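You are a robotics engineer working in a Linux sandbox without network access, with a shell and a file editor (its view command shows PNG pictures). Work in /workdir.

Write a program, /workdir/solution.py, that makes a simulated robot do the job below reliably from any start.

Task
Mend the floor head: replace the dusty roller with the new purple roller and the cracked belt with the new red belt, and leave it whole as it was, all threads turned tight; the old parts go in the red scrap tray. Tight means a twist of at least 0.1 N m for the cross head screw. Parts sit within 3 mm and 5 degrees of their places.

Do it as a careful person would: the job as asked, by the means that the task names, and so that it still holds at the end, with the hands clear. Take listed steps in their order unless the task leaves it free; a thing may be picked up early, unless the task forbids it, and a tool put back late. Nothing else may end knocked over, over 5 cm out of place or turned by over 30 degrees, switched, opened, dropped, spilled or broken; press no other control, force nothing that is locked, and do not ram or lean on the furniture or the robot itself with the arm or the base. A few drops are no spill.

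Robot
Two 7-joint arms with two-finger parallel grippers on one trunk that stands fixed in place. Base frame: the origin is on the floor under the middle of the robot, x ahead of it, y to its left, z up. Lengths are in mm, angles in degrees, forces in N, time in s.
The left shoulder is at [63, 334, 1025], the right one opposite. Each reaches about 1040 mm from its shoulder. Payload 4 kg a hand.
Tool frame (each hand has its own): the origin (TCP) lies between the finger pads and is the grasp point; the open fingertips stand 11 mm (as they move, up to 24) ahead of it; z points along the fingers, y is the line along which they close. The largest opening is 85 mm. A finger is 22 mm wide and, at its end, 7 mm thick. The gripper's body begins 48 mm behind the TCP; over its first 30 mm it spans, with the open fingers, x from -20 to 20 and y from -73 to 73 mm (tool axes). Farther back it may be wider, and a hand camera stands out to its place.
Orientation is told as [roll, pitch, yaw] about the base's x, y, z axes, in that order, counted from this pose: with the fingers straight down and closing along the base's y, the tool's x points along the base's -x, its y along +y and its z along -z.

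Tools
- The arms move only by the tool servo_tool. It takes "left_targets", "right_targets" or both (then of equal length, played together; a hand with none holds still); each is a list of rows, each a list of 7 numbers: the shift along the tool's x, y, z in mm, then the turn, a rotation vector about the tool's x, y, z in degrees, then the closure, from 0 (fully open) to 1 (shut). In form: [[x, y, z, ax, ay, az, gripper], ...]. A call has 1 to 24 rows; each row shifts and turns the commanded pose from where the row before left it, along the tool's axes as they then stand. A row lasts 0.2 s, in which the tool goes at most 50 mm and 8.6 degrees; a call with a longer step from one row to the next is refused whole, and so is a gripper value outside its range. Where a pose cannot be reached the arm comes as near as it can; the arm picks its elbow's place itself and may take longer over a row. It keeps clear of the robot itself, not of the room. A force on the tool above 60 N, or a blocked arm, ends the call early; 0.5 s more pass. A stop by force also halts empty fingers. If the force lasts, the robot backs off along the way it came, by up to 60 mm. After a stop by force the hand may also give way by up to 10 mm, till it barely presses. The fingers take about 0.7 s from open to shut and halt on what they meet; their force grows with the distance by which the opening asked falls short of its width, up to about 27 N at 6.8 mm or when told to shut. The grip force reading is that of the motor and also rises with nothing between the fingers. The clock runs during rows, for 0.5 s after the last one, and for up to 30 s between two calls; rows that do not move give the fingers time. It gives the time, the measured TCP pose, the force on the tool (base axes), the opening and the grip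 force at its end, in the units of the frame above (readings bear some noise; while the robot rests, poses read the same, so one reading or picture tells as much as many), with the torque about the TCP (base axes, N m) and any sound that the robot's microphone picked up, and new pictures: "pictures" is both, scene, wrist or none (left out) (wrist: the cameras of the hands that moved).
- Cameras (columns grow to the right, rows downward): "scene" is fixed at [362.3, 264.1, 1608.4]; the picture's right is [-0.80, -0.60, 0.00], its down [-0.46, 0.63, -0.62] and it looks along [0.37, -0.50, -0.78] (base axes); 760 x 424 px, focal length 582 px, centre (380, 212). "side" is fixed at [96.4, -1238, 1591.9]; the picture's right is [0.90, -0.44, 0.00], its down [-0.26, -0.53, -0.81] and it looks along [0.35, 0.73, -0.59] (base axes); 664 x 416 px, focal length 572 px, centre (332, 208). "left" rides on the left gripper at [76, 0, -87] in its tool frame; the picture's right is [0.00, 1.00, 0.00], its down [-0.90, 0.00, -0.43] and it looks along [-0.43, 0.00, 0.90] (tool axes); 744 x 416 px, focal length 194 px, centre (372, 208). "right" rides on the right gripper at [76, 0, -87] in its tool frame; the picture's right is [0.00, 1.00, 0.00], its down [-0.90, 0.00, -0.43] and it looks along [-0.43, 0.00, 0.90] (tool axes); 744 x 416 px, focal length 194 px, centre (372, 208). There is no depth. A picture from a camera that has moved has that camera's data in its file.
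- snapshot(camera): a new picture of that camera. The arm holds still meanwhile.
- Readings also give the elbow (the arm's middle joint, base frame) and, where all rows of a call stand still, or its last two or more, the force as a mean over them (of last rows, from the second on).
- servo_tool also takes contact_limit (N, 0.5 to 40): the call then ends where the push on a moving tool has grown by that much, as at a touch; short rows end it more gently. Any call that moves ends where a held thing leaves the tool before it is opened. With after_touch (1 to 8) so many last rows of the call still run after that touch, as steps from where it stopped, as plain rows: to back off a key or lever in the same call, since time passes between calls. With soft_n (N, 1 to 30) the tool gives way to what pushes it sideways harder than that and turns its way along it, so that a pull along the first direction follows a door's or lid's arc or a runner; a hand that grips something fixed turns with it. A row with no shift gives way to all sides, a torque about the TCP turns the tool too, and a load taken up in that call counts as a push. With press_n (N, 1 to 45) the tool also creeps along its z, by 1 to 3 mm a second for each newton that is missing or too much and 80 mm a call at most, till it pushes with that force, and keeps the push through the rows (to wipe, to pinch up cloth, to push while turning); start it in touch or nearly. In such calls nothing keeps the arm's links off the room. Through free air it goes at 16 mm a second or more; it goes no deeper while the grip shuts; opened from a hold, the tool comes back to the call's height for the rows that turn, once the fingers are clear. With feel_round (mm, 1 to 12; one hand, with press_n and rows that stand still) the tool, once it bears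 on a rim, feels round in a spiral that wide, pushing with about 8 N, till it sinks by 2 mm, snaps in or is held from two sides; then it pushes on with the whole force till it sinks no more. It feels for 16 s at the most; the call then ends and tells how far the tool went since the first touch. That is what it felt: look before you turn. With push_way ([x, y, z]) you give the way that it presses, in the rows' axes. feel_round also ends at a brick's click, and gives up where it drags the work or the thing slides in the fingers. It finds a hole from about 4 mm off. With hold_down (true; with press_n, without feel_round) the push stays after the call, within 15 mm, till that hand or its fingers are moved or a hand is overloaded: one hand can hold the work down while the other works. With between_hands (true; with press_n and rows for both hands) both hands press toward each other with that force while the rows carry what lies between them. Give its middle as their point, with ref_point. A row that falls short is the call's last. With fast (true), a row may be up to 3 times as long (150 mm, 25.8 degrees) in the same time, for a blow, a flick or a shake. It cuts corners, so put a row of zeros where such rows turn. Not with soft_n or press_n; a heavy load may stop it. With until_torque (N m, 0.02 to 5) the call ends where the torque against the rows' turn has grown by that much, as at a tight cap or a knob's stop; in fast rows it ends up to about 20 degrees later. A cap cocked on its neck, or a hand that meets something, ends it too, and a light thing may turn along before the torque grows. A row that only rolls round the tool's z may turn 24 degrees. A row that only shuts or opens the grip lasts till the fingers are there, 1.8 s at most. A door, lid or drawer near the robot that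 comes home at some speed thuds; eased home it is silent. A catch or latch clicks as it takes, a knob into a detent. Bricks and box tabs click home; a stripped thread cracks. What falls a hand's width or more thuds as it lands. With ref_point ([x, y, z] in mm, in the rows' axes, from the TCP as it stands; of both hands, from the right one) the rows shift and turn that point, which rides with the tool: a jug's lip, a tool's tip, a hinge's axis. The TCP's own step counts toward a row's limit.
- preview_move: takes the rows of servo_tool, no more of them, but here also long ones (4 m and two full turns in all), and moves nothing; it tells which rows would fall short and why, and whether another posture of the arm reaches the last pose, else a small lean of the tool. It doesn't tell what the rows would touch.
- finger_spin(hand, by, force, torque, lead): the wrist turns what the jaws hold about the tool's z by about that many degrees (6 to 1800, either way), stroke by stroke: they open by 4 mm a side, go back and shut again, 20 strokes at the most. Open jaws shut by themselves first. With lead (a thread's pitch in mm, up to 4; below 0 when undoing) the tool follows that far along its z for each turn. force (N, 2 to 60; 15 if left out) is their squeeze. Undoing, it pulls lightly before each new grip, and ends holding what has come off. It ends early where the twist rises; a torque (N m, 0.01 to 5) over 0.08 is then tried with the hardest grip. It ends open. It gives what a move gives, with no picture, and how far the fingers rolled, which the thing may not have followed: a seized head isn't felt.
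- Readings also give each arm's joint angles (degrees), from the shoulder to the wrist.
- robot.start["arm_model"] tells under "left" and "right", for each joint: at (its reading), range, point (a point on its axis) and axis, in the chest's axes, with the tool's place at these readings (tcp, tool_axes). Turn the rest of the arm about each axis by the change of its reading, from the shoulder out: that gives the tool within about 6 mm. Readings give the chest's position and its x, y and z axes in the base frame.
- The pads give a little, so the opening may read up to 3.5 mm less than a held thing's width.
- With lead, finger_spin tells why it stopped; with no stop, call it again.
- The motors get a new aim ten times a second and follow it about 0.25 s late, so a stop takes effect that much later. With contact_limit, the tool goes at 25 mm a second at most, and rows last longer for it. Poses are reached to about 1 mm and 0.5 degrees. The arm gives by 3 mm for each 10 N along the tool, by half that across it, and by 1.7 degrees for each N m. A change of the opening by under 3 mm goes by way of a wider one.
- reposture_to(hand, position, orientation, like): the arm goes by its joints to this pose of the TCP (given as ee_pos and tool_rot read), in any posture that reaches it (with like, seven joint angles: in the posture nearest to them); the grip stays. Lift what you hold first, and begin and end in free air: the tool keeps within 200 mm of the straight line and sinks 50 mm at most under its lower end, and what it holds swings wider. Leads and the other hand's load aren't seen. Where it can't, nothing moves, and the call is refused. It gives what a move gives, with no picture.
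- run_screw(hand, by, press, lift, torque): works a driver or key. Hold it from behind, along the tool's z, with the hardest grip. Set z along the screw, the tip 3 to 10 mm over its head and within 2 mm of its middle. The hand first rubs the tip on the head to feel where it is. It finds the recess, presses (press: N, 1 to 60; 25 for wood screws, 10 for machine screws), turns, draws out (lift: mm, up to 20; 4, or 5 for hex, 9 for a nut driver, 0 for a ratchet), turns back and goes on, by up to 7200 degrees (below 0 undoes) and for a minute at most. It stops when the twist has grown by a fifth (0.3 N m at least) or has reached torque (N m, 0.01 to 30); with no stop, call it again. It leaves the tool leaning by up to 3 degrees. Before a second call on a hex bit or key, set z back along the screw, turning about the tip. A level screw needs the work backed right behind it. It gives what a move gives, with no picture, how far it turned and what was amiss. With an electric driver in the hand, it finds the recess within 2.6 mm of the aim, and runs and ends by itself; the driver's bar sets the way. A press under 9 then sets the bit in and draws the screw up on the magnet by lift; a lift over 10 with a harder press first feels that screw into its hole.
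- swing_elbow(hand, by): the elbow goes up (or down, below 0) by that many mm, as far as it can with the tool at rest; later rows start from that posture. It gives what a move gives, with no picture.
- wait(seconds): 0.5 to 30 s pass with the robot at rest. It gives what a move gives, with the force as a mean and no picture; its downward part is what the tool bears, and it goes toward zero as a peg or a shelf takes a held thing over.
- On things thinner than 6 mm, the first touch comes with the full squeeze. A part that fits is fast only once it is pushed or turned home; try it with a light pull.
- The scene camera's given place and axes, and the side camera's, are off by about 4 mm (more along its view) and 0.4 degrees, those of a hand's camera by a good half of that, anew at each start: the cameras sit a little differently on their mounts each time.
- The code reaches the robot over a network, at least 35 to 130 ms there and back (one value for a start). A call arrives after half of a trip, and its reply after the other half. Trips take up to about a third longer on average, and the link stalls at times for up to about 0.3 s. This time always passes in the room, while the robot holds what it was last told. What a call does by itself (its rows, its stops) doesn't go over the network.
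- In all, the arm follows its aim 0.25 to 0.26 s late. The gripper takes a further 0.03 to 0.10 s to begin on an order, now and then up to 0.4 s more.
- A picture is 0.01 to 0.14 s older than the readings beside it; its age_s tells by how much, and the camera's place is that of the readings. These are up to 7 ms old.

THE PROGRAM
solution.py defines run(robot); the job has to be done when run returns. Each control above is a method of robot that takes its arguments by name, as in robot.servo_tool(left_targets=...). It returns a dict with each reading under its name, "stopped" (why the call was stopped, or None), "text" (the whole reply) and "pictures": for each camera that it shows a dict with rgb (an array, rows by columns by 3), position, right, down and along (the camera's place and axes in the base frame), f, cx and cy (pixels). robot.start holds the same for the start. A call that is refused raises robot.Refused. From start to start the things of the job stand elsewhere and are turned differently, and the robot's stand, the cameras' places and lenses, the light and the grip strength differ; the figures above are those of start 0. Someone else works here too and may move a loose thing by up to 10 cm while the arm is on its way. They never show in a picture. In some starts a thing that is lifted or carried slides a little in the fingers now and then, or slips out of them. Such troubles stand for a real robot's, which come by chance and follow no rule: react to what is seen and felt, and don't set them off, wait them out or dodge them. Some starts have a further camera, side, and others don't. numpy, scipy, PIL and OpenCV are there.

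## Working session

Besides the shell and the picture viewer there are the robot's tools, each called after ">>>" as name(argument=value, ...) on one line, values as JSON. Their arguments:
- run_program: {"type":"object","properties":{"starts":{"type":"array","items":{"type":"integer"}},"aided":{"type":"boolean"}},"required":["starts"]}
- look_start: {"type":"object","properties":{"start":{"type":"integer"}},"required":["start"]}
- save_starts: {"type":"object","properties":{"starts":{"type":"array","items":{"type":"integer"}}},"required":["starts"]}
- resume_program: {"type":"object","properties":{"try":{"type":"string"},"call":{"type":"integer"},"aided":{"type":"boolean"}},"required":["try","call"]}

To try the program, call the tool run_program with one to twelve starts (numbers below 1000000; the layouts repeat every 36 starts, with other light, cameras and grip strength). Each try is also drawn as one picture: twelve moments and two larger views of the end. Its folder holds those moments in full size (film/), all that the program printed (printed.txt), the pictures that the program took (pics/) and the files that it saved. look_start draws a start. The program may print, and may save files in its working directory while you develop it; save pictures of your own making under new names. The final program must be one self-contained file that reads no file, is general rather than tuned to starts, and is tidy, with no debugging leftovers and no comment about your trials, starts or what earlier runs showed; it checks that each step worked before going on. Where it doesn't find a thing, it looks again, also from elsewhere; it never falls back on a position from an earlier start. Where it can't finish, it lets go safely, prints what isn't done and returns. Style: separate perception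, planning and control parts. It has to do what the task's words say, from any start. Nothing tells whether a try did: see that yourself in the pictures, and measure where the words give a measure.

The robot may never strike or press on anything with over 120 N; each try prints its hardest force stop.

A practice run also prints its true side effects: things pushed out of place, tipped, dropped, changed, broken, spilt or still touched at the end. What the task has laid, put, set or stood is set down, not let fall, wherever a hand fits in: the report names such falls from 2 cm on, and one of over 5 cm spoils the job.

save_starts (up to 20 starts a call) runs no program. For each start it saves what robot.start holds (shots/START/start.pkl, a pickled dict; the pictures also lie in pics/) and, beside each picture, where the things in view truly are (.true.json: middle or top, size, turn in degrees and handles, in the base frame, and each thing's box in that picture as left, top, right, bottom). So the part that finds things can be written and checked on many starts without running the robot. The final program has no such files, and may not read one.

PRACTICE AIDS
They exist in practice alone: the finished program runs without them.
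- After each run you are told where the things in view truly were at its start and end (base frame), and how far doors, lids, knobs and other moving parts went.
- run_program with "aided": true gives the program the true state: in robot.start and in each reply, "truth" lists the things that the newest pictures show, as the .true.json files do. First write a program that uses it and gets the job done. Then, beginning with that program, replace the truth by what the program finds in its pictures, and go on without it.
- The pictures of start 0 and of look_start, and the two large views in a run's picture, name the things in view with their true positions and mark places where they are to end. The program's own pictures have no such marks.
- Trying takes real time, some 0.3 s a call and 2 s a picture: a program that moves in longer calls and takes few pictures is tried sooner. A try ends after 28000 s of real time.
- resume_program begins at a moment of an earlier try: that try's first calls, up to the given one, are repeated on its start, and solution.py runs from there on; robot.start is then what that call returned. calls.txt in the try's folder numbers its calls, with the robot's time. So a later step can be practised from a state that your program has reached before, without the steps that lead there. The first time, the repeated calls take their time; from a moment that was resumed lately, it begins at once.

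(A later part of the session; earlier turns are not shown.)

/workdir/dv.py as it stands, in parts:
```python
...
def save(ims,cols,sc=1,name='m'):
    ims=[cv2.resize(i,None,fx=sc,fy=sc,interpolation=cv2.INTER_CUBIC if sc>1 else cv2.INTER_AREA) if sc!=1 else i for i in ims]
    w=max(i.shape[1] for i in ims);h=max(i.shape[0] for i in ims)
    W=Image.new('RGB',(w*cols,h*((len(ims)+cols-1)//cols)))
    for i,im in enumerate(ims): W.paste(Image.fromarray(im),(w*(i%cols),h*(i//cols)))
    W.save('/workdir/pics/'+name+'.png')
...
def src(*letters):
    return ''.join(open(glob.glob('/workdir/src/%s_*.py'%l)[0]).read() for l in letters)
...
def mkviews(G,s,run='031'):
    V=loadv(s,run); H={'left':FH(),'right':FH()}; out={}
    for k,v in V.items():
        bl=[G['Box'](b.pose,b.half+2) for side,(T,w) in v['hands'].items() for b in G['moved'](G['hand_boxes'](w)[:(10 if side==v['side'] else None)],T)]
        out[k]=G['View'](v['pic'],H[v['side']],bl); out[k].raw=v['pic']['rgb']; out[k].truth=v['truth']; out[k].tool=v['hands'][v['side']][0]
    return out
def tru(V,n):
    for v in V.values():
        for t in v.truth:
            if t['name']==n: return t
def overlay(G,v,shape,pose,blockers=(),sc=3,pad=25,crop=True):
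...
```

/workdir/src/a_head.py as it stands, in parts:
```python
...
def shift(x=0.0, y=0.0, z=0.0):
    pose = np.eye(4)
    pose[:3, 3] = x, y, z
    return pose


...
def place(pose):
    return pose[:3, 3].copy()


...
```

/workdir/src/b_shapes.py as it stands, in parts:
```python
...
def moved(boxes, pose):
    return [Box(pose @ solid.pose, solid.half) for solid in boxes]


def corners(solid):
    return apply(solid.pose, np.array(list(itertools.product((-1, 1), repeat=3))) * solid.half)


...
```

```bash
cd /workdir && ls && cat src/a_head.py src/b_shapes.py
```

```text
dv.py
last.sh
lib0.py
mont.py
pics
rect.py
runs
shots
solution.py
src
start0
t1.py
t2.py
truth_tab.py
x.py
"""Mend the floor head: swap its roller and belt, close it and turn its screws tight.

Parts of this file: geometry, shapes of the things, perception, planning, control, the job.
Lengths are in mm, angles in degrees, forces in N. Poses are 4 x 4 matrices in the base frame.
"""
import itertools
from collections import namedtuple

import cv2
import numpy as np
from numpy.linalg import inv, norm
from scipy import ndimage
from scipy.spatial.transform import Rotation


# ======================================================================================
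# Geometry
# ======================================================================================

def shift(x=0.0, y=0.0, z=0.0):
    pose = np.eye(4)
    pose[:3, 3] = x, y, z
    return pose


def turn(x=0.0, y=0.0, z=0.0):
    """The turn by a rotation vector."""
    pose = np.eye(4)
    pose[:3, :3] = cv2.Rodrigues(np.radians([float(x), float(y), float(z)]))[0]
    return pose


def nudge(six):
    return shift(*six[:3]) @ turn(*six[3:])


def place(pose):
    return pose[:3, 3].copy()


def attitude(pose):
    return shift(*-place(pose)) @ pose


def rotvec(pose):
    return Rotation.from_matrix(pose[:3, :3]).as_rotvec(degrees=True)


def heading(pose, axis=0):
    return np.degrees(np.arctan2(pose[1, axis], pose[0, axis]))


def apply(pose, points):
    return np.asarray(points, float) @ pose[:3, :3].T + pose[:3, 3]


def apart(a, b):
    """The distance and the angle between two poses."""
    return norm(place(a) - place(b)), norm(rotvec(inv(a) @ b))


DOWN = turn(y=180)
WRIST_SEAM = -25.0


def lean_and_yaw(pose):
    """Split a tool attitude into a level rotation vector and a yaw that never crosses the wrist's stop."""
    axis = np.cross([0, 0, -1], pose[:3, 2])
    lean = axis / max(norm(axis), 1e-9) * np.degrees(np.arctan2(norm(axis), -pose[2, 2]))
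    yaw = heading(turn(*-lean) @ attitude(pose) @ DOWN)
    return lean, (yaw - WRIST_SEAM) % 360 + WRIST_SEAM


def between(a, b, share):
    """The tool pose at a share of the way from a to b."""
    (lean_a, yaw_a), (lean_b, yaw_b) = lean_and_yaw(a), lean_and_yaw(b)
    return (shift(*(place(a) + share * (place(b) - place(a)))) @ turn(*(lean_a + share * (lean_b - lean_a)))
            @ turn(z=yaw_a + share * (yaw_b - yaw_a)) @ DOWN)


def steps(a, b, length, angle):
    """Tool poses from a (left out) to b, no more than a length and an angle apart."""
    (lean_a, yaw_a), (lean_b, yaw_b) = lean_and_yaw(a), lean_and_yaw(b)
    swing = norm(lean_b - lean_a) + abs(yaw_b - yaw_a)
    count = max(1, int(np.ceil(max(apart(a, b)[0] / length, swing / angle))))
    return [between(a, b, (i + 1) / count) for i in range(count)]


# ======================================================================================
# Shapes of the things, each in its own frame
# ======================================================================================

Box = namedtuple("Box", "pose half")
Patch = namedtuple("Patch", "colour parts")


def box(x, y, z, frame=np.eye(4)):
    low, high = np.sort([x, y, z]).T
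    return Box(frame @ shift(*(low + high) / 2), (high - low) / 2)


def moved(boxes, pose):
    return [Box(pose @ solid.pose, solid.half) for solid in boxes]


def corners(solid):
    return apply(solid.pose, np.array(list(itertools.product((-1, 1), repeat=3))) * solid.half)


def rounded(half_x, half_y, radius, z):
    """The corners of an upright prism with rounded edges."""
    angles = np.radians(np.arange(7.5, 360, 15))
    ring = np.c_[np.cos(angles), np.sin(angles)]
    ring = np.sign(ring) * [half_x - radius, half_y - radius] + radius * ring
    return np.array([[*point, height] for height in z for point in ring])


FULL_OPENING = 85.0
FINGERTIP = 24.0
CAMERA_ON_HAND = np.array([76.0, 0.0, -87.0])


def hand_boxes(opening):
    """The hand in its tool frame; the fingers come first."""
    half, back = opening / 2, 13 * (opening / FULL_OPENING) ** 3
    knuckle = np.array([half + 20, -16 - back])
    link = np.array([62, -65]) - knuckle
    boxes = []
    for side in (turn(), turn(z=180)):
        boxes += [box((-11, 11), (half, half + 7), (18 - back, FINGERTIP - back), side),
                  box((-11, 11), (half, half + 13), (-12 - back, 18 - back), side),
                  box((-19, 19), (half, half + 23), (-50, -12 - back), side),
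                  box((-15, 15), (0, norm(link)), (-22, 4),
                      side @ shift(0, *knuckle) @ turn(x=np.degrees(np.arctan2(link[1], link[0]))))]
    return boxes + [box((-37, 37), (-45, 45), (-90, -48)), box((-45, 45), (-45, 45), (-330, -90)),
                    box((-62, -40), (-18, 18), (-120, -85)), box((45, 100), (-25, 25), (-125, -85)),
                    box((35, 80), (-45, 45), (-175, -125))]
```

```bash
cd /workdir && cat src/c_perception.py src/e_control.py dv.py t2.py
```

```text
# ======================================================================================
# Perception
# ======================================================================================

Fit = namedtuple("Fit", "pose share count")

# For each colour: a mix of the channels that falls across the thing's outline, and a test for its pixels.
COLOURS = {
    "red": ((1, -2, 1), lambda r, g, b: (r - np.maximum(g, b) > 0.25 * r + 4) & (r - 2 * g + b > 0.2 * r)),
    "yellow": ((0, 1, -1), lambda r, g, b: (g - b > 0.45 * g + 4) & (g > 0.66 * r) & (g < 1.05 * r)),
    "purple": ((1, -2, 1), lambda r, g, b: (b - g > 0.3 * b + 4) & (r - g > 0.08 * b) & (b > r)),
    "green": ((-1, 2, -1), lambda r, g, b: (g - r > 0.3 * g + 3) & (g - b > 0.15 * g)),
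}


class View:
    """A hand camera's picture with the camera's pose and the boxes that may stand in its way."""

    def __init__(self, picture, hand, blockers):
        rgb = picture["rgb"].astype(np.float32)
        self.told = np.eye(4)
        self.told[:3] = np.column_stack([picture[key] for key in ("right", "down", "along", "position")])
        self.focal, self.centre = picture["f"], np.array([picture["cx"], picture["cy"]]) - 0.5
        self.size = np.array(rgb.shape[1::-1])
        self.hand, self.blockers = hand, blockers
        bright = rgb.max(2)
        greys = rgb[(np.ptp(rgb, axis=2) < 0.25 * bright) & (bright > 60) & (bright < 250)]
        cast = np.median(greys / greys.mean(1, keepdims=True), axis=0) if len(greys) else np.ones(3, np.float32)
        self.rgb = cv2.GaussianBlur(rgb / cast, (0, 0), 0.6)
        self.layers = {}

    @property
    def camera(self):
        return self.told @ self.hand.mount_fix

    def layer(self, colour):
        """The colour's contrast picture and its mask."""
        if colour not in self.layers:
            mix, test = COLOURS[colour]
            self.layers[colour] = self.rgb @ np.float32(mix), test(*cv2.split(self.rgb)).astype(np.float32)
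        return self.layers[colour]

    def project(self, points):
        local = apply(inv(self.camera), points)
        return self.centre + self.focal * local[..., :2] / np.maximum(local[..., 2:], 5.0)

    def ray(self, pixel):
        return self.camera[:3, :3] @ np.append((pixel - self.centre) / self.focal, 1.0)

    def on_level(self, pixel, height):
        ray = self.ray(pixel)
        return place(self.camera) + ray * (height - self.camera[2, 3]) / min(ray[2], -1e-3)

    def shows(self, points, blockers=()):
        """Which of the points lie in the picture with nothing known in front of them."""
        pixels = self.project(points)
        shown = np.all((pixels > 3) & (pixels < self.size - 4), axis=1)
        for solid in [*self.blockers, *blockers]:
            into = inv(solid.pose)
            eye = apply(into, place(self.camera))
            rays = apply(into, points) - eye + 1e-9
            first, second = (-solid.half - eye) / rays, (solid.half - eye) / rays
            enter, leave = np.minimum(first, second).max(1), np.maximum(first, second).min(1)
            shown &= ~((enter < leave) & (enter < 1) & (enter > 0))
        return shown


def sample(picture, pixels):
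    pixels = np.float32(pixels)
    return cv2.remap(picture, pixels[..., 0], pixels[..., 1], cv2.INTER_LINEAR, borderMode=cv2.BORDER_REPLICATE)


def draw(view, parts, pose, zoom=1):
    """The silhouette of convex parts, and the corners round each part's own outline."""
    canvas = np.zeros(view.size[::-1] * zoom, np.uint8)
    pixels = np.float32(view.project(apply(pose, np.concatenate(parts))))
    rims = []
    for part, spots in zip(parts, np.split(pixels, np.cumsum([len(part) for part in parts]))):
        rim = cv2.convexHull(spots, returnPoints=False)[:, 0]
        cv2.fillConvexPoly(canvas, np.int32(np.round(spots[rim] * zoom * 16)), 1, shift=4)
        rims.append(part[rim])
    return canvas, rims


def outline(view, parts, pose, blockers):
    """Points of a thing that lie on its visible silhouette, and their outward directions in the picture."""
    canvas, rims = draw(view, parts, pose, zoom=2)
    starts, ends = np.concatenate(rims), np.concatenate([np.roll(rim, -1, axis=0) for rim in rims])
    runs = view.project(apply(pose, ends)) - view.project(apply(pose, starts))
    lengths = np.clip(norm(runs, axis=1), 1e-6, 400)
    marks = np.interp(np.arange(1, lengths.sum(), 2.0), np.append(0, np.cumsum(lengths)), np.arange(len(runs) + 1))
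    edge = np.minimum(marks.astype(int), len(runs) - 1)
    points = starts[edge] + (marks - edge)[:, None] * (ends - starts)[edge]
    normals = (runs[:, ::-1] * [1, -1] / np.maximum(norm(runs, axis=1), 1e-6)[:, None])[edge]
    shown = view.shows(apply(pose, points), blockers)
    points, normals = points[shown], normals[shown]
    beside = view.project(apply(pose, points))[:, None] + normals[:, None] * [[1.0], [2.5]]
    beside = np.int32(np.round(2 * beside))
    free = ~canvas[beside[..., 1], beside[..., 0]].any(1)
    return points[free], normals[free]


def edge_offsets(view, colour, pixels, normals, reach):
    """How far along each normal the colour ends; nan where it does not."""
    contrast, mask = view.layer(colour)
    along = np.arange(-reach - 2.5, reach + 2.6, 0.5)
    lines = pixels[:, None] + along[:, None] * normals[:, None]
    profile, inside = sample(contrast, lines), sample(mask, lines)
    fall = profile[:, 3:-5] - profile[:, 5:-3]
    before, here, after = fall[:, :-2], fall[:, 1:-1], fall[:, 2:]
    usable = (here >= before) & (here >= after) & (here > 4) & (inside[:, 3:-7] > 0.3) & (inside[:, 10:] < 0.5)
    best = np.argmax(usable * np.sqrt(np.abs(here)) * np.exp(-(along[5:-5] / reach) ** 2), axis=1)
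    pick = np.arange(len(best)), best
    peak = 0.25 * (before[pick] - after[pick]) / np.minimum(before[pick] - 2 * here[pick] + after[pick], -1e-6)
    return np.where(usable[pick], along[5:-5][best] + peak, np.nan)


def outline_errors(view, shape, pose, blockers, reach):
    """The outline's errors in pixels, and their slopes by the thing's pose and by the camera's mount."""
    errors, slopes = [np.zeros(0)], [np.zeros((0, 12))]
    to_camera = inv(view.camera) @ pose
    for patch in shape:
        points, normals = outline(view, patch.parts, pose, blockers)
        if len(points):
            errors.append(edge_offsets(view, patch.colour, view.project(apply(pose, points)), normals, reach))
            local = apply(to_camera, points)
            grade = np.c_[normals, -(normals * local[:, :2]).sum(1) / local[:, 2]] * view.focal / local[:, 2:]
            own = grade @ to_camera[:3, :3]
            slopes.append(np.c_[own, np.radians(np.cross(points, own)), -grade, np.radians(np.cross(grade, local))])
    return np.concatenate(errors), np.concatenate(slopes)


def fit(views, shape, pose, spread, blockers=(), own=(), reach=10, calibrate=False):
    """Lay a shape's outline on the colour edges in the views.

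    spread tells how far each of the six freedoms may leave the first guess. blockers stand in
    the room and own ones ride with the thing. calibrate corrects the camera's mount as well.
    """
    hand, guess = views[0].hand, pose
    stiffness = 1 / np.maximum([*spread, *np.multiply(calibrate, [2.5, 2.5, 2.5, 0.25, 0.25, 0.25])], 1e-4) ** 2
    for span in (reach, reach, reach, 0.6 * reach, 0.6 * reach, 3, 3, 2, 2, 2):
        span = max(2, round(span))
        found = [outline_errors(view, shape, pose, [*blockers, *moved(own, pose)], span) for view in views]
        errors, slopes = map(np.concatenate, zip(*found))
        seen = ~np.isnan(errors)
        weighted = slopes[seen].T / (1 + (errors[seen] / (0.4 * span)) ** 2) ** 2
        gone = inv(guess) @ pose
        drift = np.concatenate([place(gone), rotvec(gone), place(hand.mount_fix), rotvec(hand.mount_fix)])
        drift[6:] *= calibrate
        step = np.linalg.solve(weighted @ slopes[seen] + np.diag(stiffness), weighted @ errors[seen] - stiffness * drift)
        pose = pose @ nudge(step[:6])
        if calibrate:
            hand.mount_fix = hand.mount_fix @ nudge(step[6:])
    count = int((np.abs(errors[seen]) < 1.2).sum())
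    return Fit(pose, count / max(len(errors), 1), count)


# ======================================================================================
# Control
# ======================================================================================

class Setback(Exception):
    """A step did not work; it may be tried again."""


class Slipped(Setback):
    """The held thing left the fingers."""


class Link:
    """The robot with its newest readings."""

    def __init__(self, robot):
        self.robot = robot
        self.reply = robot.start

    def call(self, control, **arguments):
        try:
            self.reply = getattr(self.robot, control)(**arguments)
        except self.robot.Refused as refusal:
            raise Setback(f"the robot refused a move ({refusal})") from None
        return self.reply


class Hand:
    """One arm. Its rows are relative to the commanded pose, so that pose is tracked as the aim."""

    def __init__(self, link, side):
        self.link, self.side = link, side
        self.aim = self.pose
        self.closure = 1 - min(self.width, FULL_OPENING) / FULL_OPENING
        self.mount_fix = np.eye(4)

    def reading(self, name):
        return np.array(self.link.reply[f"{self.side}_{name}"], float)

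    @property
    def pose(self):
        roll, pitch, yaw = self.reading("tool_rot")
        return shift(*self.reading("ee_pos")) @ turn(z=yaw) @ turn(y=pitch) @ turn(x=roll) @ DOWN

    @property
    def width(self):
        return float(self.reading("gripper_width"))

    def rows(self, poses):
        moves = [inv(a) @ b for a, b in zip([self.aim] + poses, poses)]
        return [[*map(float, place(move)), *map(float, rotvec(move)), float(self.closure)] for move in moves]

    def play(self, poses, **options):
        """Run up to 24 rows; tell whether they were ended by a touch."""
        start = self.aim
        reply = self.link.call("servo_tool", **{f"{self.side}_targets": self.rows(poses)}, **options)
        stopped, text = reply["stopped"] or "", reply["text"]
        if "on the row's line" in text:
            line = [pose for a, b in zip([start] + poses, poses) for pose in [a] + steps(a, b, 0.2, 0.2)]
            self.aim = min(line, key=lambda pose: np.hypot(*apart(pose, self.pose)))
        elif stopped or "out of reach" in text or "press_n" in options or "soft_n" in options:
            self.aim = self.pose
        else:
            self.aim = poses[-1]
        if "left the tool" in text:
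            raise Slipped("it slipped out of the fingers")
        if "out of reach" in text:
            raise Setback(f"the {self.side} arm fell short of a pose")
        return bool(stopped)

    def move(self, *targets, pace=40.0, swing=8.0, touch=None, opening=None, settle=2):
        """Go through poses at a pace in mm a row; with touch (N), stop at a contact and tell whether there was one."""
        if opening is not None:
            self.closure = 1 - opening / FULL_OPENING
        poses = [pose for a, b in zip((self.aim,) + targets, targets) for pose in steps(a, b, pace, swing)]
        poses += [poses[-1]] * settle
        options = {"contact_limit": touch} if touch else {}
        return any(self.play(poses[i:i + 24], **options) for i in range(0, len(poses), 24))


import pickle, numpy as np, cv2
from PIL import Image
def loadv(s,run='031'): return pickle.load(open(f'/workdir/runs/{run}_start{s}/views.pkl','rb'))
def save(ims,cols,sc=1,name='m'):
    ims=[cv2.resize(i,None,fx=sc,fy=sc,interpolation=cv2.INTER_CUBIC if sc>1 else cv2.INTER_AREA) if sc!=1 else i for i in ims]
    w=max(i.shape[1] for i in ims);h=max(i.shape[0] for i in ims)
    W=Image.new('RGB',(w*cols,h*((len(ims)+cols-1)//cols)))
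    for i,im in enumerate(ims): W.paste(Image.fromarray(im),(w*(i%cols),h*(i//cols)))
    W.save('/workdir/pics/'+name+'.png')
import glob
def src(*letters):
    return ''.join(open(glob.glob('/workdir/src/%s_*.py'%l)[0]).read() for l in letters)
class FH:
    def __init__(s): s.mount_fix=np.eye(4)
def mkviews(G,s,run='031'):
    V=loadv(s,run); H={'left':FH(),'right':FH()}; out={}
    for k,v in V.items():
        bl=[G['Box'](b.pose,b.half+2) for side,(T,w) in v['hands'].items() for b in G['moved'](G['hand_boxes'](w)[:(10 if side==v['side'] else None)],T)]
        out[k]=G['View'](v['pic'],H[v['side']],bl); out[k].raw=v['pic']['rgb']; out[k].truth=v['truth']; out[k].tool=v['hands'][v['side']][0]
    return out
def tru(V,n):
    for v in V.values():
        for t in v.truth:
            if t['name']==n: return t
def overlay(G,v,shape,pose,blockers=(),sc=3,pad=25,crop=True):
    im=cv2.resize(v.raw,None,fx=sc,fy=sc,interpolation=cv2.INTER_CUBIC); allp=[]
    for p in shape:
        P,N=G['outline'](v,p.parts,pose,blockers)
        if not len(P): continue
        uv=v.project(G['apply'](pose,P)); e=G['edge_offsets'](v,p.colour,uv,N,3); allp.append(uv)
        for q,ee in zip(uv,e): cv2.circle(im,tuple(np.int32(np.round(((q+.5)*sc-.5)))),1 if sc>=3 else 0,(0,255,0) if abs(ee)<.6 else (0,255,255) if abs(ee)<1.2 else (255,255,255) if ee==ee else (0,0,255),-1)
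    if not crop or not allp: return im if not crop else im[:10,:10]
    a=np.concatenate(allp); lo=np.maximum(a.min(0)-pad,0).astype(int)*sc; hi=(a.max(0)+pad).astype(int)*sc
    return im[lo[1]:hi[1],lo[0]:hi[0]]
np.set_printoptions(precision=2,suppress=True,linewidth=170)
from dv import *
exec(src(*'abc')); G=globals()
B=np.array([[[-11.5,-8.5],[-85,86],[4,5]],[[-68,68],[101.5,143],[-40,3]],[[-18,18],[118.5,130.5],[0,15]]],float)
def model(B): return [Patch('red',[corners(box(*B[0]))]),Patch('yellow',[corners(box(*B[1])),corners(box(*B[2]))])]
own=[box((-69,69),(-101,104),(-50,1)),box((-9,9),(90,113),(0,8)),box((22,39),(-26,20),(0,17)),box((-69,69),(95,104),(0,5))]
sets=[]
for s in (26,9,2,13,27,20):
    V=mkviews(G,s); t=tru(V,'grey sole plate')['centre']
    for pre in ('','l_'): sets.append([s,pre,[v for k,v in V.items() if k[:-1] in (pre+'s',pre+'c')],shift(t[0],t[1]-5,780),shift(t[0],t[1]-5,780)])
B0=B.copy()
for it in range(8):
    H=np.diag(np.ones(18)/1.5**2); g=-(B-B0).ravel()/1.5**2
    for S in sets:
        F=fit(S[2],model(B),S[3],[20,20,20,0,0,5],own=own,calibrate=True,reach=10 if it==0 else 3); S[3]=F.pose
        E=[];J=[]
        for v in S[2]:
            for pi,p in enumerate(model(B)):
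                bl=moved(own,F.pose); P,N=outline(v,p.parts,F.pose,bl); e,sl=outline_errors(v,[p],F.pose,bl,2); X=np.zeros((len(P),3,3,2))
                for b in ([0],[1,2])[pi]:
                    ins=np.all((P>B[b,:,0]-1e-6)&(P<B[b,:,1]+1e-6),1)
                    for a in range(3):
                        for k in range(2): X[:,b,a,k]=ins*(abs(P[:,a]-B[b,a,k])<1e-6)*sl[:,a]
                E.append(e); J.append(np.c_[sl[:,[0,1,2,5,6,7,8,9,10,11]],X.reshape(-1,18)])
        E=np.concatenate(E);J=np.concatenate(J); ok=E==E; E=E[ok];J=J[ok]; w=1/(1+(E/.8)**2)**2
        A=(J.T*w)@J; b=(J.T*w)@E
        pr=np.array([.4,.4,.4,5,2.5,2.5,2.5,.25,.25,.25]); m=S[2][0].hand.mount_fix; dr=np.r_[place(F.pose)-place(S[4]),0,place(m),rotvec(m)]
        A[:10,:10]+=np.diag(1/pr**2); b[:10]-=dr/pr**2
        K=A[10:,:10]@inv(A[:10,:10]); H+=A[10:,10:]-K@A[:10,10:]; g+=b[10:]-K@b[:10]
        if it==7: print(S[0],S[1],dr[:3],round(heading(F.pose),2),'%.2f'%F.share,F.count,dr[4:],'rms %.2f'%np.sqrt((w*E**2).sum()/w.sum()))
    B+=np.linalg.solve(H,g).reshape(3,3,2)
print(B.reshape(3,6))
for S in sets[:4]:
    print(S[:2]); 
    for v in S[2]:
        F=fit([v],model(B),S[3],[5,5,5,0,0,5],own=own,reach=3); print('  ',place(F.pose)-place(S[3]),round(heading(F.pose),2),'%.2f'%F.share,end='')
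    print()
```

```bash
cd /workdir && cat > t3.py <<'EOF'
from dv import *
import sys
exec(src(*'abc')); G=globals()
B=np.array([[[-12.1,-9.3],[-81.6,87.4],[5.4,7.2]],[[-67.8,67.3],[101.5,142.2],[-40,2.8]],[[-18,18],[118.5,130.4],[0,14]]],float)
def model(B): return [Patch('red',[corners(box(*B[0]))]),Patch('yellow',[corners(box(*B[1])),corners(box(*B[2]))])]
own=[box((-69,69),(-101,104),(-50,1)),box((-9,9),(90,113),(0,8)),box((22,39),(-26,20),(0,17)),box((-69,69),(95,104),(0,5))]
s=int(sys.argv[1]); V=mkviews(G,s); t=tru(V,'grey sole plate')['centre']; P=shift(t[0],t[1]-5,780)
print([ (x['name'],x.get('centre'),x.get('size'),x.get('turn')) for x in V['c0'].truth])
ims=[]
for pre in ('','l_'):
    vs=[v for k,v in V.items() if k[:-1] in (pre+'s',pre+'c')]
    F=fit(vs,model(B),P,[20,20,20,0,0,5],own=own,calibrate=True); print(place(F.pose)-place(P),F.share)
    for k in (('c1','c3') if pre=='' else ('l_c1','l_c4')): ims.append(overlay(G,V[k],model(B),F.pose,moved(own,F.pose)))
save(ims,2)
EOF
python t3.py 26
```

```text
[('purple roller', [552.0, -248.0, 743.0], [220.0, 37.0, 37.0], None), ('red belt', [584.0, -435.0, 741.0], [9.0, 88.0, 31.0], None), ('yellow belt cover', [685.0, -146.0, 767.0], [42.0, 136.0, 55.0], None), ('grey sole plate', [685.0, -263.0, 786.0], [210.0, 136.0, 22.0], None), ('cross head screw', [693.0, -188.0, 781.0], [11.0, 11.0, 13.0], None), ('cross head screw', [693.0, -354.0, 781.0], [11.0, 11.0, 13.0], None), ('cross head screw', [741.0, -205.0, 781.0], [11.0, 11.0, 13.0], None), ('cross head screw', [741.0, -340.0, 781.0], [11.0, 11.0, 13.0], None), ('dusty roller', [647.0, -253.0, 760.0], [220.0, 37.0, 37.0], None), ('scrap', None, [104.0, 249.0], None), ('leaflet', [897.0, -170.0, 868.0], [420.0, 115.0, 296.0], None), ('electric cross screwdriver',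 [829.0, -460.0, 879.0], [42.0, 42.0, 134.0], None), ('way bar (green end pushed in: it drives in; red: o', [834.0, -460.0, 828.0], None, None), ('electric cross screwdriver shaft', [828.0, -460.0, 775.0], None, None), ('blue mailer right inner wall', [560.0, 381.0, 721.0], None, None), ('address label', [713.0, 250.0, 795.0], [90.0, 70.0, 0.0], None)]
[-0.56 -0.44 -0.98] 0.8570772058823529
[-2.45 -1.91  2.51] 0.6705593116164721
```

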